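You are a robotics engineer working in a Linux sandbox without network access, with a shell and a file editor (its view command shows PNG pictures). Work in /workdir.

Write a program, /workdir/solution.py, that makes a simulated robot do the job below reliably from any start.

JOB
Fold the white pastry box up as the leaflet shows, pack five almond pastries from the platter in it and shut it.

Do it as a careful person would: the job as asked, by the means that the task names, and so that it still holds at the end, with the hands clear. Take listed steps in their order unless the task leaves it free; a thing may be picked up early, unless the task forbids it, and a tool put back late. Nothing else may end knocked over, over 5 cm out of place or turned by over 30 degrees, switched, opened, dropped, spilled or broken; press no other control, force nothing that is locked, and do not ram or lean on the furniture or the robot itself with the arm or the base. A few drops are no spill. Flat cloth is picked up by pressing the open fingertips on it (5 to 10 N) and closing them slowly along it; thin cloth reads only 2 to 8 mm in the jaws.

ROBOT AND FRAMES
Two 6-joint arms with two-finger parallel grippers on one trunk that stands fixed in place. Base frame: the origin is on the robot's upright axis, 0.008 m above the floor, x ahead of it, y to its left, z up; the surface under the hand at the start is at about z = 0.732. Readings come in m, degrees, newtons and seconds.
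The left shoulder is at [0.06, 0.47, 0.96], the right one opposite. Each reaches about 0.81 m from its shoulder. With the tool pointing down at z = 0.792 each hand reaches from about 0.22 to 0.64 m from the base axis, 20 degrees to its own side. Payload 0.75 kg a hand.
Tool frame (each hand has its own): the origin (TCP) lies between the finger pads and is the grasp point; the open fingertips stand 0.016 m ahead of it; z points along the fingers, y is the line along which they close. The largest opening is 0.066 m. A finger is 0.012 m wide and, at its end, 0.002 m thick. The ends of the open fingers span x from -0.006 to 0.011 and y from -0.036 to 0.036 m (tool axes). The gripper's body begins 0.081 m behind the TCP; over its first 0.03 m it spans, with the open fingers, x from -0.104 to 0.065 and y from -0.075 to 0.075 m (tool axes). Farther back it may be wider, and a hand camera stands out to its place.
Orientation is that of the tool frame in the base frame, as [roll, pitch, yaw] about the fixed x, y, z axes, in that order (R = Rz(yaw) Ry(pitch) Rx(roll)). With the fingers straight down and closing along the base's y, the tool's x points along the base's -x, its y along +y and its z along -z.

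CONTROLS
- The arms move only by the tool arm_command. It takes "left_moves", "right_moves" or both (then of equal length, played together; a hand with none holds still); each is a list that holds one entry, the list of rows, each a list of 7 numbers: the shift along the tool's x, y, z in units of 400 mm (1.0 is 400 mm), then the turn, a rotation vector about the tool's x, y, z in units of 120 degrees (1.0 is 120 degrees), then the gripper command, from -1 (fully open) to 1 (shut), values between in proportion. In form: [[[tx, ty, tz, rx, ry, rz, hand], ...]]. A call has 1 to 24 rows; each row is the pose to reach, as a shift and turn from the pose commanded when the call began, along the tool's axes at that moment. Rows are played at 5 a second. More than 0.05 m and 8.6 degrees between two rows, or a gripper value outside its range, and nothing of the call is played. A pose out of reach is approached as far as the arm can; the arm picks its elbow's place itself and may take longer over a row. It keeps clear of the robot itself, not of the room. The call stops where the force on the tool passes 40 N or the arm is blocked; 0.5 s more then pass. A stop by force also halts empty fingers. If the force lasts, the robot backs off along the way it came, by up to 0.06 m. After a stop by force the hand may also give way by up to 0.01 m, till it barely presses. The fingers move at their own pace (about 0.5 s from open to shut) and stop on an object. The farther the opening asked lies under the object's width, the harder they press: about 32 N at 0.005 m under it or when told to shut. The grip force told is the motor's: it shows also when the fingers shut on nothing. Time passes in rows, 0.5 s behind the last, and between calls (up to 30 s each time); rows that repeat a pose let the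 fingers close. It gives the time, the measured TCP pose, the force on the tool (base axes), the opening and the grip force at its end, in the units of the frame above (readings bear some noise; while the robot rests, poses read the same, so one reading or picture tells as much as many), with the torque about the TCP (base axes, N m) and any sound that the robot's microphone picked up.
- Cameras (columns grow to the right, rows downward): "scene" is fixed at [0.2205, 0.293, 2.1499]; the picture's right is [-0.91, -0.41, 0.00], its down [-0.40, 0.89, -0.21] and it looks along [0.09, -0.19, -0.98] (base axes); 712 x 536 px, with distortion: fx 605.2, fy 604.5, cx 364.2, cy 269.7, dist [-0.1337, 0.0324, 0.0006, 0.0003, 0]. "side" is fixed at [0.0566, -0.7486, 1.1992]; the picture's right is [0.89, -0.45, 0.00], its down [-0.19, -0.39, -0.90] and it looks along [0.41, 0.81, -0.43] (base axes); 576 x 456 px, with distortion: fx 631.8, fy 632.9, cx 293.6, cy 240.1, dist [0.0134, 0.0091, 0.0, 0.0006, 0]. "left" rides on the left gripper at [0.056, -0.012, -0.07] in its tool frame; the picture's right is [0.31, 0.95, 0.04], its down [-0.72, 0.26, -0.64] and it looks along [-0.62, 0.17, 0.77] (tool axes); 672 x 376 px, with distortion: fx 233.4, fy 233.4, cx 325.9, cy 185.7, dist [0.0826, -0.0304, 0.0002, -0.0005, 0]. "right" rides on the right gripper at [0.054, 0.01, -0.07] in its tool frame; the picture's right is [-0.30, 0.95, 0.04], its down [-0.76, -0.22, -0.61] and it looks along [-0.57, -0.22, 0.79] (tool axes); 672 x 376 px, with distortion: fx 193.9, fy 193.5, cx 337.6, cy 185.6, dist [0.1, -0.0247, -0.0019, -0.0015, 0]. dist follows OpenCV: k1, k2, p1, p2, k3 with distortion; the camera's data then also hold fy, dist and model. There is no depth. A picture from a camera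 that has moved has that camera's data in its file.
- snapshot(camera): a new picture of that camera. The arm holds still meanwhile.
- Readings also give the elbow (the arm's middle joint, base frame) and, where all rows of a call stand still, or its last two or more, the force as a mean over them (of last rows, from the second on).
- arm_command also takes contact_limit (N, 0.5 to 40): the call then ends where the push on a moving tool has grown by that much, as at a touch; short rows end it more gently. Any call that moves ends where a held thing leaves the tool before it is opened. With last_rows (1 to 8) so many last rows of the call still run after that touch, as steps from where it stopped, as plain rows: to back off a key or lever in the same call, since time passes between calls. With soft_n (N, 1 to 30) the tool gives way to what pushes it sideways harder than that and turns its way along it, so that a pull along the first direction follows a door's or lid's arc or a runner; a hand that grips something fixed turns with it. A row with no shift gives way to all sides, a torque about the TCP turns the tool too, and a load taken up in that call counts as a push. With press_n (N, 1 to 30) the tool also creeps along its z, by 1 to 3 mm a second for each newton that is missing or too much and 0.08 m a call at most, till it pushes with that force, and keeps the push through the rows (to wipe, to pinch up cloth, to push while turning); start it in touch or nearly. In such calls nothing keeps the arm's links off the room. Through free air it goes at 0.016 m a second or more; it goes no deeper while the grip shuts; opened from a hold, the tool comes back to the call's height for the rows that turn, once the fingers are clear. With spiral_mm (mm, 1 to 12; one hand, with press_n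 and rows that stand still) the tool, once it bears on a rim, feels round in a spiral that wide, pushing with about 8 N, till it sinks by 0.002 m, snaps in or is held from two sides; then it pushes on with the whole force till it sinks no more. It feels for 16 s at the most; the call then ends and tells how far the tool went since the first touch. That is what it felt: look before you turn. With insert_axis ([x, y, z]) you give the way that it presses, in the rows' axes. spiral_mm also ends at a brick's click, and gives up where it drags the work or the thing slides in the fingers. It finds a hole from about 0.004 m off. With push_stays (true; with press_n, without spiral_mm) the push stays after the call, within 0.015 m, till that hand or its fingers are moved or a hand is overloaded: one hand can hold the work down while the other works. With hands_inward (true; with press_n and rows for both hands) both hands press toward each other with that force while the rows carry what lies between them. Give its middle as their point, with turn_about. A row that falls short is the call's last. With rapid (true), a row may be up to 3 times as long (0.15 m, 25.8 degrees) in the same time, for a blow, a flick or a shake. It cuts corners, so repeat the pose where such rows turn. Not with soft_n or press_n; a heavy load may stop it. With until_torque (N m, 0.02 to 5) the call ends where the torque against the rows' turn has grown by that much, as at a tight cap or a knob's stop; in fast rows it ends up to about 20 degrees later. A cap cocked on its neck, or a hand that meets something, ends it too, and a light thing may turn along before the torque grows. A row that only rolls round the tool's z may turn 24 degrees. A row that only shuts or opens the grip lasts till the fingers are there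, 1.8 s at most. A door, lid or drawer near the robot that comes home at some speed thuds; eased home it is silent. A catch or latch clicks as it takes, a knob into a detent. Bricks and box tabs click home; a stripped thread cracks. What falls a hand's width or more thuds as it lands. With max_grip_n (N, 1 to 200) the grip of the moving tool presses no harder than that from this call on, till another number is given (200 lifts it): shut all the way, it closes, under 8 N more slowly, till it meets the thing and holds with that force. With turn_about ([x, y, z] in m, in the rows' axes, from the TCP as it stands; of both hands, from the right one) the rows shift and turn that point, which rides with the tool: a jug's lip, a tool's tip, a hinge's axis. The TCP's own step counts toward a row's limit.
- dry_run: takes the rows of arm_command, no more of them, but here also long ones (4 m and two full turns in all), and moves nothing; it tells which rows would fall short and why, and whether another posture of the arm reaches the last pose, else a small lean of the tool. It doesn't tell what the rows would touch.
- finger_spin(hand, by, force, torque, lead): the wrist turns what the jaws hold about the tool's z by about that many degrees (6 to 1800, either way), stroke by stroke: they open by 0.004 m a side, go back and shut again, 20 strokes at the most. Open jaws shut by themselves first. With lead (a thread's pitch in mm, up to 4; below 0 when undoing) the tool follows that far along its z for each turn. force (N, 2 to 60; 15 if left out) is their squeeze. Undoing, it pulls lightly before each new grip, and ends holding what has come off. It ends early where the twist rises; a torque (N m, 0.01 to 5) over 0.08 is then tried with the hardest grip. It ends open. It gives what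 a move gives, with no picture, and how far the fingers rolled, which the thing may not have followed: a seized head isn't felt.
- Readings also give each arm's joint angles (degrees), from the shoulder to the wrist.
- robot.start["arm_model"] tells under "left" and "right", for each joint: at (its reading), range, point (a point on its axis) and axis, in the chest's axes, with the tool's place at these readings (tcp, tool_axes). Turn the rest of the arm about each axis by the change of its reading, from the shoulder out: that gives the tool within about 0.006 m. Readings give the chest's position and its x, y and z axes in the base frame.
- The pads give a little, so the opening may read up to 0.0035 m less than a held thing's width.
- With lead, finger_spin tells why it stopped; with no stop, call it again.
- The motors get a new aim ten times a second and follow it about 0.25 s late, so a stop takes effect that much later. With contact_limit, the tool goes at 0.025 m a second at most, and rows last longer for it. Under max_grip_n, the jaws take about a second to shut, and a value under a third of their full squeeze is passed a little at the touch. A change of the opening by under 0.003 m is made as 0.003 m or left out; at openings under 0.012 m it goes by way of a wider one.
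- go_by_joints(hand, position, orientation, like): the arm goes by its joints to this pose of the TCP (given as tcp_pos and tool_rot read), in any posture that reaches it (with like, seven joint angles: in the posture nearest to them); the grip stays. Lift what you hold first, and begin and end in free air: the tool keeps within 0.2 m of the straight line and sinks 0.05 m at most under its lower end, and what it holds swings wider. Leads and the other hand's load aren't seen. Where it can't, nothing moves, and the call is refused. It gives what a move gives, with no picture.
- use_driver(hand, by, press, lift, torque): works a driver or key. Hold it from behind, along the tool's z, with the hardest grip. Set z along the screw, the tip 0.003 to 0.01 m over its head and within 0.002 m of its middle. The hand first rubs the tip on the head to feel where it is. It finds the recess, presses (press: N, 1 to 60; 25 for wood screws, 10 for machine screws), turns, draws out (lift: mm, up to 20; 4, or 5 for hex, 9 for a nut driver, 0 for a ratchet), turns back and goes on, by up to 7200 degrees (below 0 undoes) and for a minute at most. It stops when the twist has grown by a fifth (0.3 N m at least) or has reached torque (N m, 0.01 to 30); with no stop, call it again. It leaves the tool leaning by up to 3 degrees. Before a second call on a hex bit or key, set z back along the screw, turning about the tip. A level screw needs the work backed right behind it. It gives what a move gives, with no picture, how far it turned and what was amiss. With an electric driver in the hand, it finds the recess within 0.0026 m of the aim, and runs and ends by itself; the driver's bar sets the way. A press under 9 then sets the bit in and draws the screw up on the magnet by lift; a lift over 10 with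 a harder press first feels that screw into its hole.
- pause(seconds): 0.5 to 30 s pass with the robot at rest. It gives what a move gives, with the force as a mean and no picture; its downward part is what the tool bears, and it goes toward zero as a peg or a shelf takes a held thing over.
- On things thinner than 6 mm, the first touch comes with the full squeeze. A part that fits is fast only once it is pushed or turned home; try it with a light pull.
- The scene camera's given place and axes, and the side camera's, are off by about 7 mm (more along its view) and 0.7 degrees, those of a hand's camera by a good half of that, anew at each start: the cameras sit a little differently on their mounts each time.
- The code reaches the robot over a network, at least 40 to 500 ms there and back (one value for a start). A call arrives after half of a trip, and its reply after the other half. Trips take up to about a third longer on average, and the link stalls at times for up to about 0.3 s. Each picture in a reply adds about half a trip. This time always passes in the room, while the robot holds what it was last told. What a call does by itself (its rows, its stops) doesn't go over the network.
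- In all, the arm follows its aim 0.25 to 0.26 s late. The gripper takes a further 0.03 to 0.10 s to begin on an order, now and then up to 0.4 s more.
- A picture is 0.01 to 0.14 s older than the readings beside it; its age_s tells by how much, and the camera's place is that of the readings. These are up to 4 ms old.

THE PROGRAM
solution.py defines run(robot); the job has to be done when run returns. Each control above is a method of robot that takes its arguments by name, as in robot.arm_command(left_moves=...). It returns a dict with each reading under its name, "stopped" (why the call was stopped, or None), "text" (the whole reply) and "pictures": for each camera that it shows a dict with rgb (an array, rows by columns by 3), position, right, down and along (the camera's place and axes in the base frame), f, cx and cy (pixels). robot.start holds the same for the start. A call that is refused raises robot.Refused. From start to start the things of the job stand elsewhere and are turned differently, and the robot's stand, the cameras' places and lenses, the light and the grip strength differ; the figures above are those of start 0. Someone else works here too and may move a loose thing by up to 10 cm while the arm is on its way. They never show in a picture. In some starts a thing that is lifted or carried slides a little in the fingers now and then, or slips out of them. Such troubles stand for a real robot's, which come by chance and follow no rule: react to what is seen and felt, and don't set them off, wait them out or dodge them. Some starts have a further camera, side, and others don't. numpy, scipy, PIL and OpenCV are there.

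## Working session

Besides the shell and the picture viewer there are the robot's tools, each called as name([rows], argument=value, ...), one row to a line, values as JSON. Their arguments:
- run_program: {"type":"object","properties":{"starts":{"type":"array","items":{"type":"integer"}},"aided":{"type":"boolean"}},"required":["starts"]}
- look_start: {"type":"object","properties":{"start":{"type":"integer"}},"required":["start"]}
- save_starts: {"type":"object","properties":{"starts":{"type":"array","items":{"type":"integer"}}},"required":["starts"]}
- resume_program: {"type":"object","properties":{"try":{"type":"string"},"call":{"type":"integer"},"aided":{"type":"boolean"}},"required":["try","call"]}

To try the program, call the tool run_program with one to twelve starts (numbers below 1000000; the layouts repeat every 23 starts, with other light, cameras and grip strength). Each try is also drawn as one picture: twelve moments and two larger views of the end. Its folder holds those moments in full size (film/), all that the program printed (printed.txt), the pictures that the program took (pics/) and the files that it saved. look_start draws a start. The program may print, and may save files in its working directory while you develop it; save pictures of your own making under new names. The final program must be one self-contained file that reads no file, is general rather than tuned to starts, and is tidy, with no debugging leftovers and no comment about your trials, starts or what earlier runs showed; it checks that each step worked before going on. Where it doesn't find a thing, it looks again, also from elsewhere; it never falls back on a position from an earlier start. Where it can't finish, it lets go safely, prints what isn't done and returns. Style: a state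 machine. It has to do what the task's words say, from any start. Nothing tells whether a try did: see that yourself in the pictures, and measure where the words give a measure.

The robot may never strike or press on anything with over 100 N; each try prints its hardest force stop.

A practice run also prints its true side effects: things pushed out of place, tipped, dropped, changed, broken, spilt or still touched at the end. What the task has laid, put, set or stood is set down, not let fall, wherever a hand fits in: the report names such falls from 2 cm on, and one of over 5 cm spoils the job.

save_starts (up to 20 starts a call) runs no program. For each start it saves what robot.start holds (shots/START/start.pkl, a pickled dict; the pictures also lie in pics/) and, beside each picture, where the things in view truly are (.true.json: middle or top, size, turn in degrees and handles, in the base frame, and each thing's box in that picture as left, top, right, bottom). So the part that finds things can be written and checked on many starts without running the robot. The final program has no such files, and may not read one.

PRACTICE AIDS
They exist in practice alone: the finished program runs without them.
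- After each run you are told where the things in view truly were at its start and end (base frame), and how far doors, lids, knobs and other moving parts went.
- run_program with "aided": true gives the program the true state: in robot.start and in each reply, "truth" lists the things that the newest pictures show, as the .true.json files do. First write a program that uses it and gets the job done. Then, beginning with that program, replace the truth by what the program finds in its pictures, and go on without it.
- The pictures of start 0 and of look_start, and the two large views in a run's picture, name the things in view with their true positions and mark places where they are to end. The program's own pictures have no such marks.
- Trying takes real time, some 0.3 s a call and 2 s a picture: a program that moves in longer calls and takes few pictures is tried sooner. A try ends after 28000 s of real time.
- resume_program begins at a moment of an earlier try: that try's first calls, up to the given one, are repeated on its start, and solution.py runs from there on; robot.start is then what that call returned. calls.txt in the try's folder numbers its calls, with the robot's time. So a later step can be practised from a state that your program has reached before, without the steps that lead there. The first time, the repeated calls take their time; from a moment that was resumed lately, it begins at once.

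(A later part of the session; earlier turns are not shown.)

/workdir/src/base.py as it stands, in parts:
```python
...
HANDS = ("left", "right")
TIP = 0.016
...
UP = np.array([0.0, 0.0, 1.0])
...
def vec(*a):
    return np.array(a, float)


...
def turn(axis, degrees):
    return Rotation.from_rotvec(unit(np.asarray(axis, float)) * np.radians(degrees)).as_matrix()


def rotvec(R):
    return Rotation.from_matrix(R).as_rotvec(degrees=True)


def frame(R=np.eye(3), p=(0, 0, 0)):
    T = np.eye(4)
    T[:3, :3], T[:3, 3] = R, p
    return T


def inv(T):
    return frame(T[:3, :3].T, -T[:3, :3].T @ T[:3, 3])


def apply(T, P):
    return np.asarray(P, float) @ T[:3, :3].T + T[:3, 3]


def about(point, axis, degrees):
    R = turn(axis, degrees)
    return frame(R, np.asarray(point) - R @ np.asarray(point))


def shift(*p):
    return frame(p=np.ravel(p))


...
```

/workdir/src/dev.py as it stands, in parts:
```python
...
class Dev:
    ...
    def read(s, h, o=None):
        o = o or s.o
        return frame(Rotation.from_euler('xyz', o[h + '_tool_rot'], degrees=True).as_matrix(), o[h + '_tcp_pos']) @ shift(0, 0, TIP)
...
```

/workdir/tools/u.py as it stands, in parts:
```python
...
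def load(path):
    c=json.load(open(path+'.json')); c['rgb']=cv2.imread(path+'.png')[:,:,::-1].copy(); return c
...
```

```bash
cd /workdir && cat > src/kin.py <<'EOF'


class Chain:
    """Kinematics of one arm; poses are those of the point between the fingertips."""

    USED = [0, 1, 3, 4, 5, 6]

    def __init__(self, model, chest):
        self.at = np.array(model["at"])[self.USED]
        self.range = np.array(model["range"])[self.USED]
        points = apply(chest, model["point"])[self.USED]
        axes = (np.array(model["axis"]) @ chest[:3, :3].T)[self.USED]
        R = Rotation.from_matrix(np.array(model["tool_axes"]).T).as_matrix()
        tip = chest @ frame(R, model["tcp"]) @ shift(0, 0, TIP)
        undo, self.points, self.axes = np.eye(4), [], []
        for point, axis, angle in zip(points, axes, self.at):
            self.points.append(apply(undo, point))
            self.axes.append(np.round(undo[:3, :3] @ axis))
            undo = undo @ about(point, axis, -angle)
        self.shoulder = points[1]
        upper = self.points[2] - self.points[1]
        self.upper, self.bend = np.linalg.norm(upper), np.arctan2(upper[0], upper[2])
        self.fore = np.linalg.norm(points[4] - points[2])
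        self.hand = np.linalg.norm(tip[:3, 3] - points[4])
        self.home = frame(np.round((undo @ tip)[:3, :3]), (undo @ tip)[:3, 3])

    def links(self, q):
        T, out = np.eye(4), []
        for point, axis, angle in zip(self.points, self.axes, q):
            T = T @ about(point, axis, angle)
            out.append(T)
        return out

    def forward(self, q):
        return self.links(q)[-1] @ self.home

    def jacobian(self, q):
        links = self.links(q)
        tip = (links[-1] @ self.home)[:3, 3]
        axes = np.array([T[:3, :3] @ a for T, a in zip(links, self.axes)])
        points = np.array([apply(T, p) for T, p in zip(links, self.points)])
        return np.vstack([np.cross(axes, tip - points).T, axes.T])

    def inverse(self, T, near=None):
        """Joint angles for a pose, elbow up, or None if it is out of reach."""
        d = T[:3, 3] - self.hand * T[:3, 2] - self.shoulder
        a, b, c = self.upper, self.fore, np.linalg.norm(d)
        if not abs(a - b) < c < a + b:
            return None
        lean = np.arctan2(np.hypot(d[0], d[1]), d[2]) - np.arccos((a * a + c * c - b * b) / (2 * a * c))
        elbow = np.pi - np.arccos((a * a + b * b - c * c) / (2 * a * b))
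        q = np.degrees([np.arctan2(d[1], d[0]) * self.axes[0][2], lean - self.bend, elbow + self.bend])
        M = (turn(self.axes[0], q[0]) @ turn(self.axes[1], q[1] + q[2])).T @ T[:3, :3] @ self.home[:3, :3].T
        roll, spin = np.arctan2(M[1, 2], M[0, 2]), np.arctan2(M[2, 1], -M[2, 0])
        roll, pitch, spin = np.degrees([roll, np.arccos(np.clip(M[2, 2], -1, 1)), spin])
        signs = vec(self.axes[3][2], 1, self.axes[5][2])
        options = [np.r_[q, (signs * w + 180) % 360 - 180]
                   for w in ((roll, pitch, spin), (roll + 180, -pitch, spin + 180))]
        if near is None:
            return options[0]
        return min(options, key=lambda o: np.abs(o - near).max())

    def margin(self, T):
        """Degrees left to the nearest joint limit; negative if the pose can't be reached."""
        q = self.inverse(T)
        if q is None:
            return -90.0
        return float(np.minimum(q - self.range[:, 0], self.range[:, 1] - q).min())
EOF
cat > tools/lib.py <<'EOF'
import pickle,sys,os
for f in ['base','kin']: exec(open(f'/workdir/src/{f}.py').read())
np.set_printoptions(precision=4, suppress=True, linewidth=160)
def start(i): return pickle.load(open(f'/workdir/shots/{i}/start.pkl','rb'))
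def chains(s): return {h:Chain(s['arm_model'][h],frame(np.array(s['chest axes']).T,s['chest position'])) for h in HANDS}
def readT(o,h): return frame(Rotation.from_euler('xyz', o[h + '_tool_rot'], degrees=True).as_matrix(), o[h + '_tcp_pos']) @ shift(0, 0, TIP)
def readq(o,h): return np.array(o[h+'_joint angles'])[Chain.USED]
EOF
cat > /tmp/t.py <<'EOF'
exec(open('/workdir/tools/lib.py').read())
s=start(2); C=chains(s); L=pickle.load(open('runs/003_start2/log.pkl','rb'))
for h in HANDS:
    c=C[h]; print(c.axes,np.array(c.points),c.home,c.upper,c.fore,c.hand,np.degrees(c.bend)); print(c.inverse(readT(s,h)),readq(s,h))
c=C['left']
for l in L:
    if 'cam' in l: continue
    o=l['o']; q=readq(o,'left'); T=readT(o,'left')
    qi=c.inverse(T); qc=c.inverse(l['cmd']['left'])
    F=np.array(o['left_ft_force']); M=np.array(o['left_torque'])+np.cross(-TIP*T[:3,2],F)
    tau=c.jacobian(q).T@np.r_[F,M]
    print(l['tag'],q,np.abs(qi-q).max().round(2),(qi-qc).round(2) if qc is not None else None,tau.round(2))
    if o['time_s']==18.3: print(o['text'][-400:], o['stopped'])
ims=[l['pic']['rgb'][:,:,::-1] for l in L if l.get('cam')=='left']
print(len(ims))
ims=[ims[i] for i in (0,1,6,9,12,17,18,21,22)]
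cv2.imwrite('pics/a.png',np.vstack([np.hstack(ims[i*3:i*3+3]) for i in range(3)]))
EOF
python3 /tmp/t.py
```

```text
[array([ 0.,  0., -1.]), array([0., 1., 0.]), array([0., 1., 0.]), array([-0.,  0., -1.]), array([ 0.,  1., -0.]), array([ 0.,  0., -1.])] [[0.06   0.47   0.912 ]
 [0.06   0.47   0.9601]
 [0.1196 0.47   1.2601]
 [0.1196 0.47   1.4601]
 [0.1195 0.47   1.56  ]
 [0.1195 0.47   1.6648]] [[ 1.      0.     -0.      0.1194]
 [-0.      1.     -0.      0.47  ]
 [ 0.      0.      1.      1.7758]
 [ 0.      0.      0.      1.    ]] 0.30584430679677527 0.2999356764374655 0.21581811470047416 11.234069504623617
[52.0114 17.6035 77.2769  0.0234 85.9003 51.907 ] [52.  17.6 77.3  0.1 85.9 51.9]
[array([0., 0., 1.]), array([-0.,  1.,  0.]), array([-0.,  1.,  0.]), array([-0.,  0.,  1.]), array([ 0.,  1., -0.]), array([-0.,  0.,  1.])] [[ 0.06   -0.47    0.9121]
 [ 0.06   -0.47    0.9601]
 [ 0.1196 -0.47    1.2601]
 [ 0.1196 -0.47    1.4601]
 [ 0.1195 -0.47    1.5601]
 [ 0.1195 -0.47    1.6649]] [[ 1.     -0.     -0.      0.1194]
 [ 0.      1.      0.     -0.47  ]
 [ 0.     -0.      1.      1.7759]
 [ 0.      0.      0.      1.    ]] 0.3058672097495907 0.29997463226079635 0.21581000845860698 11.228442552248145
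[40.6318  7.5665 86.4009  0.0329 86.5315 40.6286] [40.6  7.6 86.3  0.  86.6 40.6]
view [35.9 22.7 82.  11.2 92.1 34.6] 0.14 [ 0.19  0.04  0.85 -0.37 -0.63 -0.01] [1.16 0.94 3.84 0.01 2.11 0.05]
view [ 11.7   4.7 111.1   5.1  90.3  10.7] 0.12 [ 0.17  1.67  0.22  0.28 -0.41  0.26] [ 0.04  0.17 -3.01  0.32 -1.95  0.02]
view [  4.6  -2.8 138.    0.3  46.8   4.5] 0.06 [ 0.06  1.63 -0.48  0.36  0.84 -0.09] [ 0.14  0.12 -2.48  0.19 -1.45  0.04]
view [ 18.6  14.1 114.1   0.1  52.2  63.4] 0.14 [-0.2  -0.15  1.21  0.06 -0.69 -0.34] [-0.37  0.76  3.24 -0.02  1.54  0.06]
view [ 18.8  14.5 113.3   0.   52.9 108.5] 0.14 [-0.08  0.33  0.41 -0.08  0.02 -0.23] [-0.23  0.6   3.37 -0.    1.71  0.05]
view [ 29.5  47.4  64.    0.1  69.4 119.4] 0.09 [-0.32 -0.07  1.34  0.05 -0.38 -0.34] [-0.33  1.92  4.39 -0.22  2.83 -0.05]
view [ 26.7  69.8  23.5  10.4 107.7 117.8] 0.43 None [1.17 1.88 3.4  0.06 3.65 0.01]
t: [-179.6, -0.4, -180.0]
right_ft_force: [1.9, 2.0, 1.4]
right_torque: [0.01, 0.13, 0.02]
right_finger_gap: 0.066
right_finger_force: 0.2
right_joint angles: [40.6, 7.6, 0.0, 86.4, -0.1, 86.6, 40.6]
right_elbow: [0.1349, -0.4058, 1.2488]
left joints allow a turn about the tool's z of: [290.0, -50.0]
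chest position: [0.0, 0.0, 0.9601]
chest axes: [[1.0, 0.0, 0.0], [0.0, 1.0, 0.0], [0.0, 0.0, 1.0]] None
view [ 37.8  36.3  98.3 -52.3  27.8 171.7] 0.14 [  1.21   2.     3.9  -17.14  -3.32  17.9 ] [ 0.47  1.5  -2.18 -0.21 -1.2   0.05]
view [ 51.8  21.8 122.  -10.5  34.  150.3] 0.11 [  2.41   4.68   3.56 -10.49 -10.38  10.91] [ 0.19  0.44 -2.87 -0.14 -1.96 -0.02]
view [ 40.3  31.4 104.9  16.1  62.5 120.3] 0.08 [  1.71  -0.26   5.19  -2.9  -11.38   1.15] [ 0.71  0.69  3.2  -0.22  1.67 -0.01]
view [ 44.4  26.9  92.2  13.5  46.2 125.5] 0.12 [  2.42  -0.69   9.02  -4.29 -10.58   1.69] [ 0.17  2.69  1.23 -0.    0.14  0.05]
view [56.2 41.9 78.9 -6.9 56.3 60.4] 0.14 [ 1.89 -0.12  5.82 -6.99 -8.48  6.17] [-0.67  0.18  2.25 -0.03  1.69  0.05]
view [ 59.2  54.6  59.7 -19.9  89.4  65.3] 0.09 [ 1.44 -0.59  6.33 -4.34 -7.71  5.91] [-1.26  1.32  4.13  0.28  3.01 -0.04]
view [ 47.9  34.5 103.1  41.5  22.6  10.1] 0.07 [  1.82   2.92   3.47   1.56 -10.04  -4.78] [-0.46  0.94 -1.83  0.05 -0.97 -0.07]
view [44.4 33.5 92.8 -6.  51.7  3.6] 0.15 [ 2.04  0.82  6.69 -6.   -9.57  6.18] [-0.08  2.71  1.3   0.19 -0.22  0.1 ]
view [ 44.4  33.5  92.8  -6.2  51.8 -41.5] 0.1 [ 2.02  0.78  6.64 -6.12 -9.42  6.05] [ 0.16  1.76  0.24  0.04 -0.45 -0.01]
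view [ 29.2  42.4  75.5  -4.2  56.7 -58.5] 0.04 [ 1.26 -3.84  8.41 -4.17 -9.89  3.56] [ 0.02  0.89  4.02  0.02  2.55 -0.05]
view [ 49.6  21.4 125.7 -10.5  30.8 -31.4] 0.08 [  2.26   4.88   3.5  -10.44 -10.51  11.36] [-0.07  0.68 -2.9  -0.08 -1.59  0.04]
view [  7.9   5.7 122.9 -26.2  52.2 -64.7] 0.07 [  0.75  -1.77   8.79  -3.72 -10.58   7.03] [-0.02  2.18  1.59  0.51 -0.32  0.08]
view [   9.1   23.5   99.3   -1.7   50.9 -139.4] 0.08 [  0.26  -4.28   8.69  -1.62 -10.76   1.76] [-0.21  0.69  3.55 -0.15  1.89 -0.05]
 [ 39.   30.  102.4  -6.5  43.1 -46.8] 0.07 [ 1.41 -0.78  5.73 -6.43 -9.46  5.7 ] [0.05 0.19 3.06 0.18 2.05 0.05]
 [ 39.1  32.9 101.6  -6.5  41.4 -46.5] 0.06 [ 1.54 -0.18  4.56 -6.52 -8.45  5.94] [-0.35  0.59  3.63  0.12  2.27  0.05]
z0.02 [ 39.1  34.4 101.5  -6.7  40.  -46.4] 0.09 [ 1.54  0.06  4.24 -6.68 -8.37  6.06] [-0.08  0.03  2.84  0.17  1.94  0.04]
z0.015 [ 39.1  34.6 101.4  -6.8  39.6 -46.3] 0.13 [ 1.49 -0.33  4.09 -6.67 -8.26  6.05] [ 0.25 -2.68  2.49  0.23  2.5   0.05]
z0.01 [ 39.   34.7 101.2  -6.9  39.2 -46.3] 0.1 [ 1.49 -0.93  3.99 -6.88 -7.98  6.23] [ 0.43 -5.43  1.87  0.2   2.89  0.03]
z0.005 [ 39.   34.8 101.1  -7.   38.7 -46.2] 0.05 [ 1.45 -1.43  3.77 -6.96 -7.75  6.28] [ 0.4  -7.81  1.06  0.1   3.04 -0.03]
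z0 [ 39.   34.9 100.9  -7.1  38.1 -45.9] 0.07 [ 1.37 -1.95  3.57 -7.06 -7.66  6.53] [  0.54 -10.3    1.46   0.17   3.95   0.03]
z-0.005 [ 38.7  35.  100.6  -7.3  37.4 -45.8] 0.07 [ 1.18 -2.55  3.34 -7.23 -7.83  6.64] [-0.11 -0.25 -1.18 -0.1  -0.84 -0.03]
23
```

View /workdir/pics/a.png

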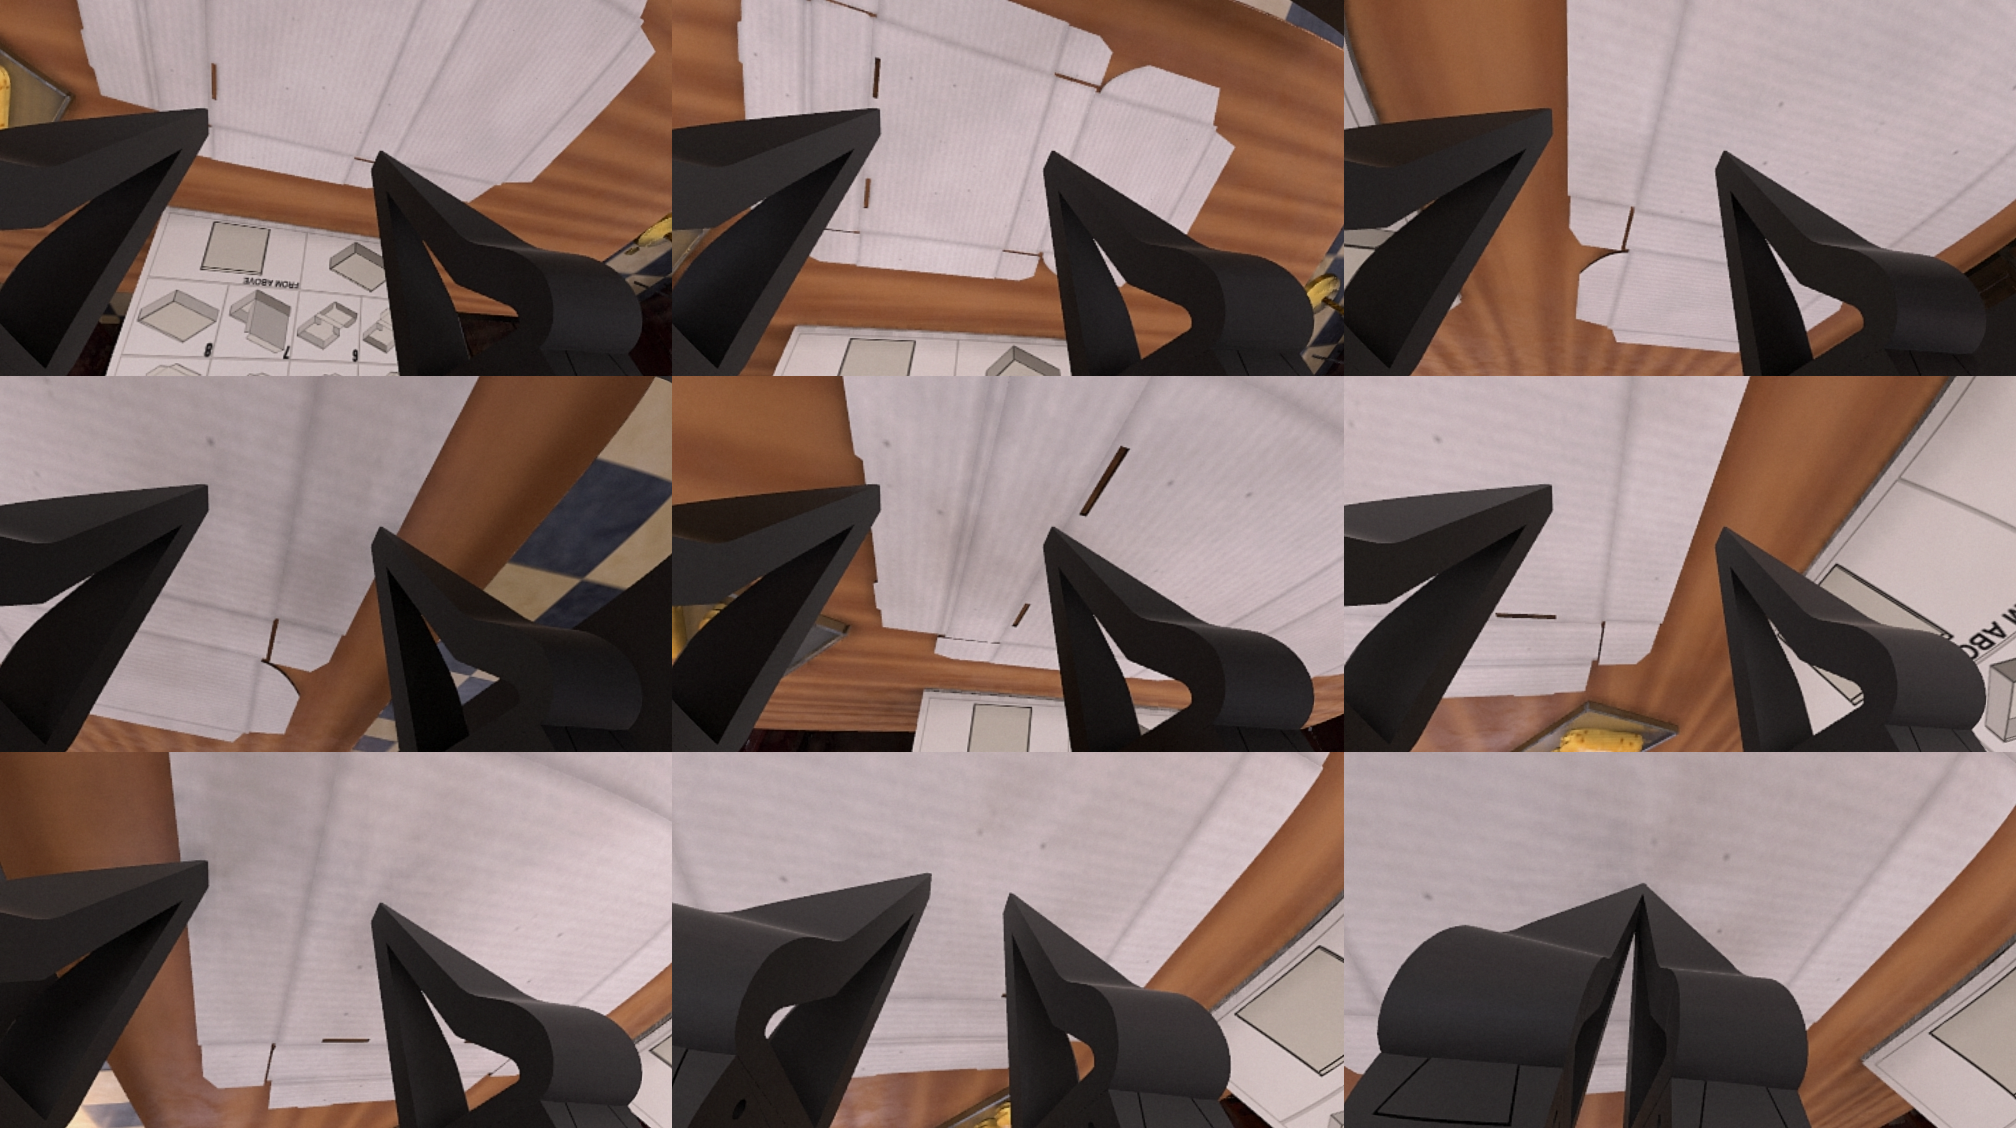

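```bash
cd /workdir && cat > /tmp/t.py <<'EOF'
exec(open('/workdir/tools/lib.py').read())
import json
obs=[]
for i in range(12):
    th={}
    for c in ['scene','side','left','right']:
        for t in json.load(open(f'shots/{i}/pics/000_{c}.true.json'))['things']:
            if 'box' in t['name']: th[t['name'][17:]]=t
    pts={}
    for k,t in th.items():
        for f in('centre','pivot','top'):
            if f in t: pts[k,f]=np.array(t[f])
        if 'handles' in t: pts[k,'h']=np.array(t['handles'][0])
    obs.append([pts,frame(turn(UP,th['']['yaw']),th['']['centre'])])
for it in range(10):
    M={}
    for pts,B in obs:
        for k,p in pts.items(): M.setdefault(k,[]).append(apply(inv(B),p))
    m={k:np.mean(v,0) for k,v in M.items()}
    a=np.degrees(np.arctan2(m['inner wall','h'][0],-m['inner wall','h'][1]))
    m={k:turn(UP,-a)@(v-m['','centre']) for k,v in m.items()}
    for o in obs:
        P=np.array([m[k] for k in o[0]]);Q=np.array(list(o[0].values()))
        R=Rotation.align_vectors(Q-Q.mean(0),P-P.mean(0))[0].as_matrix()
        o[1]=frame(R,Q.mean(0)-R@P.mean(0))
for k in sorted(m): print(k,(m[k]*1000).round(1),len(M[k]),(np.std(M[k],0)*1000).round(1))
print([np.round(rotvec(o[1][:3,:3])[2],2) for o in obs])
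pickle.dump([o[1] for o in obs],open('tools/boxes.pkl','wb'))
EOF
python3 /tmp/t.py
```

```text
('', 'centre') [0. 0. 0.] 12 [0.2 0.3 0. ]
('back wall', 'centre') [ -0.2 116.2  -0. ] 12 [0.3 0.3 0.1]
('back wall', 'pivot') [-0.  91.6 -0. ] 12 [0.2 0.3 0.1]
('front wall', 'centre') [  -0.  -116.3    0. ] 12 [0.3 0.2 0. ]
('front wall', 'pivot') [  0.2 -91.8   0. ] 12 [0.2 0.3 0. ]
('inner wall', 'centre') [   0.1 -171.5    0. ] 12 [0.3 0.3 0. ]
('inner wall', 'h') [   0.  -187.9    0. ] 12 [0.3 0.3 0. ]
('inner wall', 'pivot') [   0.1 -147.5    0. ] 12 [0.2 0.2 0. ]
('inside', 'top') [-0.1  1.6  1.2] 12 [0.3 0.3 0.4]
('left back ear', 'centre') [-136.1  115.5    0. ] 10 [0.2 0.3 0. ]
('left back ear', 'h') [-126.4  136.6    0. ] 10 [0.2 0.3 0. ]
('left back ear', 'pivot') [-136.9   88.     0. ] 10 [0.2 0.2 0. ]
('left front ear', 'centre') [-136.1 -117.7   -0. ] 12 [0.3 0.2 0. ]
('left front ear', 'h') [-126.  -140.5   -0. ] 12 [0.3 0.2 0. ]
('left front ear', 'pivot') [-136.8  -88.4   -0. ] 12 [0.3 0.2 0. ]
('left lid wing', 'centre') [-125.8  230.7    0. ] 1 [0. 0. 0.]
('left lid wing', 'h') [-139.8  241.6    0. ] 1 [0. 0. 0.]
('left lid wing', 'pivot') [-106.6  227.5    0. ] 1 [0. 0. 0.]
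('left side', 'centre') [-136.3   -0.2   -0. ] 12 [0.3 0.3 0. ]
('left side', 'pivot') [-111.7   -0.2   -0. ] 12 [0.3 0.2 0. ]
('right back ear', 'centre') [135.9 115.5  -0.1] 1 [0. 0. 0.]
('right back ear', 'h') [131.8 136.3  -0.1] 1 [0. 0. 0.]
('right back ear', 'pivot') [136.1  88.2  -0.1] 1 [0. 0. 0.]
('right front ear', 'centre') [ 136.  -117.5    0. ] 9 [0.2 0.3 0. ]
('right front ear', 'h') [ 131.8 -140.2    0. ] 9 [0.3 0.3 0. ]
('right front ear', 'pivot') [136.8 -88.2   0. ] 9 [0.3 0.3 0. ]
('right side', 'centre') [136.3  -0.1   0. ] 8 [0.3 0.2 0. ]
('right side', 'pivot') [111.2   0.1   0. ] 8 [0.2 0.3 0. ]
('wall top', 'centre') [   0.  -144.2    0. ] 12 [0.3 0.2 0. ]
('wall top', 'pivot') [  -0.1 -140.7    0. ] 12 [0.2 0.3 0. ]
[np.float64(3.73), np.float64(8.99), np.float64(-0.51), np.float64(21.39), np.float64(9.94), np.float64(-1.94), np.float64(15.84), np.float64(12.22), np.float64(16.74), np.float64(8.13), np.float64(5.32), np.float64(4.97)]
```

```bash
cd /workdir && cat > src/view.py <<'EOF'


class View:
    """One picture with its lens; `pose` is the camera's frame in the base frame."""

    def __init__(self, picture):
        self.rgb = np.asarray(picture["rgb"]).astype(np.float32)
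        axes = np.column_stack([picture["right"], picture["down"], picture["along"]])
        self.pose = frame(Rotation.from_matrix(axes).as_matrix(), picture["position"])
        self.focal = vec(picture["f"], picture.get("fy", picture["f"]))
        self.centre = vec(picture["cx"], picture["cy"])
        self.dist = np.asarray(picture.get("dist", np.zeros(5)), float)
        self.size = vec(self.rgb.shape[1], self.rgb.shape[0])
        corners = self.rays(vec([0, 0], [1, 0], [0, 1], [1, 1]) * self.size)
        self.widest = 1.05 * (corners[:, :2] ** 2).sum(1).max()

    def bend(self, xy):
        k1, k2, p1, p2, k3 = self.dist
        x, y = xy[..., 0], xy[..., 1]
        r = x * x + y * y
        gain = 1 + r * (k1 + r * (k2 + r * k3))
        return np.stack([x * gain + 2 * p1 * x * y + p2 * (r + 2 * x * x),
                         y * gain + p1 * (r + 2 * y * y) + 2 * p2 * x * y], -1)

    def rays(self, pixels):
        """Directions in the camera's frame."""
        goal = (np.asarray(pixels, float) - self.centre) / self.focal
        xy = goal.copy()
        for _ in range(15):
            xy = np.clip(xy + goal - self.bend(xy), -1.3 * np.abs(goal) - 0.02, 1.3 * np.abs(goal) + 0.02)
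        return np.concatenate([xy, np.ones_like(xy[..., :1])], -1)

    def project(self, P):
        """Pixels of points given in the camera's frame."""
        xy = P[..., :2] / np.maximum(P[..., 2:], 1e-4)
        over = np.sqrt(np.maximum((xy ** 2).sum(-1, keepdims=True) / self.widest, 1))
        return self.bend(xy / over) * over * self.focal + self.centre

    def inside(self, pixels, border=2):
        return ((pixels > border) & (pixels < self.size - 1 - border)).all(-1)


def sample(image, pixels):
    flat = np.clip(pixels.reshape(-1, 2), -9, 9999).astype(np.float32)
    count = len(flat)
    flat = np.resize(flat, (count // 1000 + 1, 1000, 2))
    out = cv2.remap(image, flat, None, cv2.INTER_LINEAR, borderMode=cv2.BORDER_REPLICATE)
    return out.reshape(-1, *image.shape[2:])[:count].reshape(*pixels.shape[:-1], *image.shape[2:])
EOF
sed -i "s/\['base','kin'\]/['base','kin','view']/" tools/lib.py
cat > /tmp/fit0.py <<'EOF'
exec(open('/workdir/tools/lib.py').read())
half=np.array([(0,-195),(45,-195),(45,-198.5),(78,-198.5),(78,-195),(107,-195),(107,-148),(113.5,-148),(149,-148),(160,-130),(160,-88.2),(161,-88.2),(161,88.2),(160,88.2),(160,126),(149,144),(113.5,144),(108,146),(118,149),(128,158),(138,172),(148.5,191),(148.5,292),(108,306),(108,314),(102,316),(91,355.5),(0,355.5)])/1000
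def pts():
    P=[];N=[];I=[];S=[]
    for i,(a,b) in enumerate(zip(half[:-1],half[1:])):
        L=np.linalg.norm(b-a)
        if L<0.008: continue
        t=(b-a)/L; n=vec(t[1],-t[0])
        for s in np.linspace(0.003,L-0.003,max(2,int(L/0.004))):
            for m in (1,-1):
                p=a+t*s; P.append([m*p[0],p[1],0.0015]); N.append([m*n[0],n[1],0]); I.append(i); S.append(s/L)
    return map(np.array,(P,N,I,S))
P,N,I,S=pts()
def fit(v,X,radii=(30,20,12,8,5,3,3)):
    blue=cv2.GaussianBlur(v.rgb[...,2],(0,0),0.7); dark=cv2.dilate((cv2.erode((v.rgb.max(-1)<75).astype(np.uint8),np.ones((5,5)))),np.ones((13,13))).astype(np.float32)
    for r in radii:
        uv=v.project(apply(X,P)); tt=v.project(apply(X,P+1e-4*np.cross(UP,N)))-uv; nn=v.project(apply(X,P+1e-4*N))-uv
        n=np.stack([tt[:,1],-tt[:,0]],1); n/=np.linalg.norm(n,axis=1,keepdims=True)+1e-12; n*=np.sign((n*nn).sum(1))[:,None]
        s=np.arange(-r-1,r+1.01,0.25); G=uv[:,None]+n[:,None]*s[None,:,None]
        b=sample(blue,G); g=(b[:,:-8]-b[:,8:])*(sample(dark,G[:,4:-4])<0.1)*v.inside(G[:,4:-4]); s=s[4:-4]
        k=g.argmax(1); gm=g.max(1); ok=gm>20
        w=np.clip(g-0.6*gm[:,None],0,None)*(np.abs(s[None]-s[k][:,None])<2); off=(w*s).sum(1)/(w.sum(1)+1e-9)
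        tgt=uv+n*off[:,None]
        D=lambda x:frame(Rotation.from_rotvec(x[:3]).as_matrix(),x[3:])
        f=lambda x:np.r_[((v.project(apply(D(x)@X,P[ok]))-tgt[ok])*n[ok]).sum(1),x[:3]*30,x[3:]*200]
        o=optimize.least_squares(f,np.zeros(6),loss='cauchy',f_scale=max(0.7,r/6),x_scale=0.01)
        X=D(o.x)@X
    res=o.fun[:-6]; mm=-res/((n*nn).sum(1)[ok]*10)
    return X,ok,res,mm
if __name__=='__main__':
    Bs=pickle.load(open('tools/boxes.pkl','rb'))
    L=pickle.load(open('runs/003_start2/log.pkl','rb'))
    items=[(l['pic'],Bs[2],l['o']) for l in L if l.get('cam')=='left'][:14]+[(start(i)['pictures']['left'],Bs[i],start(i)) for i in range(12)]
    acc=[]
    for pic,B,o in items:
        v=View(pic); X,ok,res,mm=fit(v,inv(v.pose)@B)
        T=readT(o,'left'); Tt=B@inv(X)@inv(v.pose)@T; E=inv(T)@Tt
        print(readq(o,'left'),ok.sum(),np.median(abs(res)).round(2),'world',((Tt[:3,3]-T[:3,3])*1000).round(1),rotvec(Tt[:3,:3]@T[:3,:3].T).round(1),'tool',(E[:3,3]*1000).round(1),rotvec(E[:3,:3]).round(1))
        if np.median(abs(res))<0.7: acc.append(np.c_[I[ok],S[ok],mm])
    acc=np.vstack(acc)
    for i in np.unique(I):
        a=acc[acc[:,0]==i]; print(half[i]*1000,half[i+1]*1000,[np.median(a[(a[:,1]>=lo)&(a[:,1]<=lo+.4),2]).round(1).item() for lo in(0,.3,.6)])
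EOF
python3 /tmp/fit0.py
```

```text
[37.9 18.6 85.1  0.  76.7 38. ] 168 0.13 world [0.  2.8 1.6] [ 1.5 -1.9 -0.1] tool [-0.   2.8 -1.6] [-1.5 -1.9  0. ]
[35.9 22.7 82.  11.2 92.1 34.6] 240 0.18 world [-0.6  4.6  0.6] [ 1.8 -2.  -0.1] tool [ 0.8  4.6 -0.4] [-1.7 -2.  -0.5]
[ 11.7   4.7 111.1   5.1  90.3  10.7] 209 0.19 world [1. 7. 3.] [ 1.9 -0.9 -0.4] tool [ 0.4  7.  -3.1] [-1.9 -1.  -0.5]
[  4.6  -2.8 138.    0.3  46.8   4.5] 145 0.18 world [-0.9  5.6  3.9] [ 1.2 -0.6 -0.9] tool [ 1.1  5.6 -3.9] [-1.2 -0.6  0.8]
[ 18.6  14.1 114.1   0.1  52.2  63.4] 123 0.13 world [-3.5  2.4  2.4] [ 1.7 -1.3 -0.7] tool [ 0.8  4.2 -2.4] [-0.3 -2.1  0.7]
[ 18.8  14.5 113.3   0.   52.9 108.5] 137 0.19 world [-3.7 -1.7  2.4] [ 2.1 -0.9 -0.8] tool [ 1.7  3.7 -2.4] [ 0.9 -2.1  0.8]
[ 29.5  47.4  64.    0.1  69.4 119.4] 189 0.13 world [-3.1 -2.2  1.6] [ 2.2 -1.3 -0.2] tool [ 2.2  3.1 -1.6] [ 1.3 -2.2  0.2]
[ 26.7  69.8  23.5  10.4 107.7 117.8] 202 0.12 world [-2.2 -3.1  2.1] [ 2.6 -1.3  0. ] tool [ 3.1  2.8 -1.1] [ 1.2 -2.4 -1.1]
[ 37.8  36.3  98.3 -52.3  27.8 171.7] 113 0.14 world [-6.7 -9.1  1.4] [ 0.8 -1.3 -1.1] tool [ 9.   4.7 -5.2] [ 1.4 -0.1  1.3]
[ 51.8  21.8 122.  -10.5  34.  150.3] 152 0.14 world [-3.8 -5.1  2.4] [ 1.1 -1.3 -0.9] tool [ 5.   3.5 -3. ] [ 1.3 -1.   1. ]
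[ 40.3  31.4 104.9  16.1  62.5 120.3] 118 0.1 world [-1.6 -2.   2.8] [ 1.9 -1.1 -0.9] tool [ 2.   2.5 -2. ] [ 1.1 -2.1  0.1]
[ 44.4  26.9  92.2  13.5  46.2 125.5] 133 0.41 world [-5.1  0.1  1.4] [ 1.3 -1.3 -0.4] tool [ 0.4  5.  -1.7] [ 1.  -1.2  0.9]
[56.2 41.9 78.9 -6.9 56.3 60.4] 113 0.23 world [-3.5  2.7  1.3] [ 0.8 -2.3 -0.3] tool [ 3.3  2.7 -1.6] [-0.7 -2.3  0.4]
[ 59.2  54.6  59.7 -19.9  89.4  65.3] 198 0.11 world [-0.3  1.7  4. ] [ 0.8 -2.6 -1. ] tool [-0.1  3.4 -2.6] [-0.7 -2.8 -0.4]
[53.7 25.4 64.4  0.  91.2 53.6] 228 0.18 world [ 8.4 -3.4 -7.3] [ 0.6 -1.3 -0.2] tool [-8.4 -3.5  7.2] [-0.6 -1.3  0.1]
[52.1 18.3 70.3  0.  92.3 52.1] 388 0.13 world [-5.5  1.3  0.7] [-0.4 -0.2  3.7] tool [ 5.6  1.3 -0.6] [ 0.4 -0.2 -3.7]
[52.  17.6 77.3  0.1 85.9 51.9] 239 0.13 world [-0.2  2.8  0.7] [ 1.1 -2.3  0.2] tool [ 0.2  2.8 -0.6] [-1.1 -2.3 -0.2]
[52.  17.5 68.1  0.1 95.4 51.9] 334 0.16 world [-3.2 -1.3  2.1] [-0.8  1.2 -2.4] tool [ 3.2 -1.3 -2.1] [0.8 1.2 2.4]
[41.7 13.  90.2  0.  77.6 41.5] 327 0.11 world [-1.7 -2.3  8.9] [ 1.6 -3.6 -0.3] tool [ 1.8 -2.3 -8.9] [-1.6 -3.6  0.3]
[59.9 11.9 73.7  0.  95.2 59.7] 335 0.14 world [-0.5  2.9  4.1] [ 1.8 -1.4 -2.9] tool [ 0.5  2.9 -4.1] [-1.8 -1.4  2.9]
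[44.4 23.1 76.4  0.  81.3 44.3] 226 0.1 world [-4.3 -9.1  1.9] [-1.5 -1.4 -4.1] tool [ 4.3 -9.1 -2. ] [ 1.4 -1.4  4.1]
[45.  25.1 72.5  0.  83.1 45. ] 305 0.16 world [-8.5  0.5  7.3] [-4.2  6.   2.1] tool [ 8.5  0.6 -7.2] [ 4.2  6.  -2. ]
[52.4 19.4 69.4 -0.1 91.9 52.3] 352 0.13 world [ 1.5  1.6 -0.2] [ 0.7  0.6 -0.3] tool [-1.5  1.6  0.2] [-0.7  0.6  0.3]
[ 56.7  43.7  29.9   0.1 107.5  56.5] 248 0.1 world [4.9 2.5 0.6] [ 0.4  1.2 -0.6] tool [-4.9  2.6 -0.6] [-0.4  1.2  0.6]
[54.2 28.  62.5  0.  90.3 54.1] 265 0.17 world [ 6.1 -1.9 -1.6] [ 0.6 -1.5  0.8] tool [-6.2 -1.9  1.5] [-0.6 -1.5 -0.8]
[53.8 27.  55.5  0.1 98.4 53.7] 341 0.12 world [ 1.4  3.8 -2.2] [1.  0.1 0. ] tool [-1.5  3.7  2.2] [-1.   0.1 -0. ]
[   0. -195.] [  45. -195.] [0.2, 0.1, 0.1]
[  45.  -198.5] [  78.  -198.5] [-0.4, -0.4, -0.3]
[  78. -195.] [ 107. -195.] [0.1, 0.1, 0.1]
[ 107. -195.] [ 107. -148.] [-0.2, 0.7, 1.4]
[ 113.5 -148. ] [ 149. -148.] [0.7, 0.6, 0.6]
[ 149. -148.] [ 160. -130.] [0.0, -0.4, -0.9]
[ 160. -130.] [160.  -88.2] [-0.8, -0.8, -0.9]
[161.  -88.2] [161.   88.2] [0.1, 0.1, 0.1]
[160.   88.2] [160. 126.] [-0.9, -0.8, -0.8]
[160. 126.] [149. 144.] [-1.0, -0.6, -0.2]
[149. 144.] [113.5 144. ] [0.4, 0.5, 0.3]
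[108. 146.] [118. 149.] [-0.4, nan, -0.6]
[118. 149.] [128. 158.] [-0.4, 0.1, 0.0]
[128. 158.] [138. 172.] [0.2, 0.3, 0.2]
[138. 172.] [148.5 191. ] [0.1, -0.0, -0.2]
[148.5 191. ] [148.5 292. ] [0.0, 0.0, 0.0]
[148.5 292. ] [108. 306.] [-0.1, 0.5, 0.9]
[108. 306.] [108. 314.] [0.3, 0.3, 0.3]
[102. 316.] [ 91.  355.5] [0.1, 0.1, -0.0]
[ 91.  355.5] [  0.  355.5] [-0.2, -0.2, -0.2]
numpy/_core/fromnumeric.py:3860: RuntimeWarning: Mean of empty slice.
  return _methods._mean(a, axis=axis, dtype=dtype,
numpy/_core/_methods.py:144: RuntimeWarning: invalid value encountered in scalar divide
  ret = ret.dtype.type(ret / rcount)
```

```bash
cd /workdir && cat > /tmp/t.py <<'EOF'
exec(open('/workdir/tools/lib.py').read())
L=pickle.load(open('runs/003_start2/log.pkl','rb'))
items=[(l['pic'],l['o'],'left') for l in L if l.get('cam')=='left']
items=[items[12],items[21],items[22]]+[(start(i)['pictures'][h],start(i),h) for i,h in [(1,'left'),(3,'left'),(4,'left'),(6,'left'),(8,'left')]]
out=[]
for pic,o,h in items:
    v=View(pic); X=inv(v.pose)@readT(o,h); g=o[h+'_finger_gap']
    im=(255*(v.rgb[...,::-1]/255)**0.5).astype(np.uint8)
    for sgn in(-1,1):
        uv=v.project(apply(X,[[-0.006,sgn*g/2,0],[0.006,sgn*g/2,0],[0,sgn*g/2,0]]))
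        c=uv[2].round().astype(int)+[0,15]; k=4;r=45
        crop=cv2.resize(cv2.getRectSubPix(im,(2*r+1,2*r+1),(float(c[0]),float(c[1]))),None,fx=k,fy=k,interpolation=cv2.INTER_CUBIC)
        for p in uv[:2]: cv2.circle(crop,tuple(((p-c+r+0.5)*k).astype(int).tolist()),3,(0,0,255),-1)
        out.append(crop)
cv2.imwrite('pics/a.png',np.vstack([np.hstack(out[i*4:i*4+4]) for i in range(4)]))
for i in range(12):
    s=start(i)
    print(i,*[((inv(readT(s,h))@View(s['pictures'][h]).pose)[:3,2:].T.ravel().round(3),s['pictures'][h]['f']) for h in HANDS])
EOF
python3 /tmp/t.py
```

```text
0 (array([-0.619,  0.172,  0.766,  0.057, -0.012, -0.087]), 233.4) (array([-0.567, -0.217,  0.795,  0.055,  0.009, -0.085]), 193.9)
1 (array([-0.506,  0.164,  0.847,  0.056, -0.008, -0.085]), 191.6) (array([-0.621, -0.122,  0.774,  0.049,  0.006, -0.085]), 217.6)
2 (array([-0.593,  0.192,  0.782,  0.052, -0.007, -0.089]), 253.9) (array([-0.626, -0.218,  0.749,  0.051,  0.012, -0.081]), 207.0)
3 (array([-0.618,  0.141,  0.773,  0.048, -0.018, -0.088]), 234.5) (array([-0.609, -0.223,  0.761,  0.049,  0.011, -0.08 ]), 150.1)
4 (array([-0.553,  0.206,  0.807,  0.045, -0.012, -0.084]), 185.7) (array([-0.53 , -0.212,  0.821,  0.047,  0.016, -0.082]), 163.6)
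5 (array([-0.614,  0.111,  0.782,  0.047, -0.018, -0.084]), 218.9) (array([-0.639, -0.104,  0.762,  0.05 ,  0.009, -0.086]), 171.8)
6 (array([-0.595,  0.223,  0.772,  0.055, -0.016, -0.088]), 179.1) (array([-0.579, -0.175,  0.796,  0.052,  0.013, -0.087]), 214.8)
7 (array([-0.525,  0.186,  0.83 ,  0.049, -0.006, -0.087]), 168.2) (array([-0.546, -0.216,  0.809,  0.045,  0.017, -0.083]), 200.1)
8 (array([-0.588,  0.171,  0.791,  0.052, -0.017, -0.084]), 153.7) (array([-0.564, -0.12 ,  0.817,  0.05 ,  0.011, -0.086]), 169.6)
9 (array([-0.522,  0.159,  0.838,  0.054, -0.014, -0.088]), 181.8) (array([-0.543, -0.1  ,  0.833,  0.052,  0.01 , -0.085]), 166.6)
10 (array([-0.559,  0.186,  0.808,  0.052, -0.015, -0.086]), 238.3) (array([-0.635, -0.169,  0.754,  0.046,  0.012, -0.082]), 245.3)
11 (array([-0.512,  0.137,  0.848,  0.051, -0.014, -0.089]), 154.6) (array([-0.615, -0.223,  0.756,  0.052,  0.013, -0.086]), 216.5)
```

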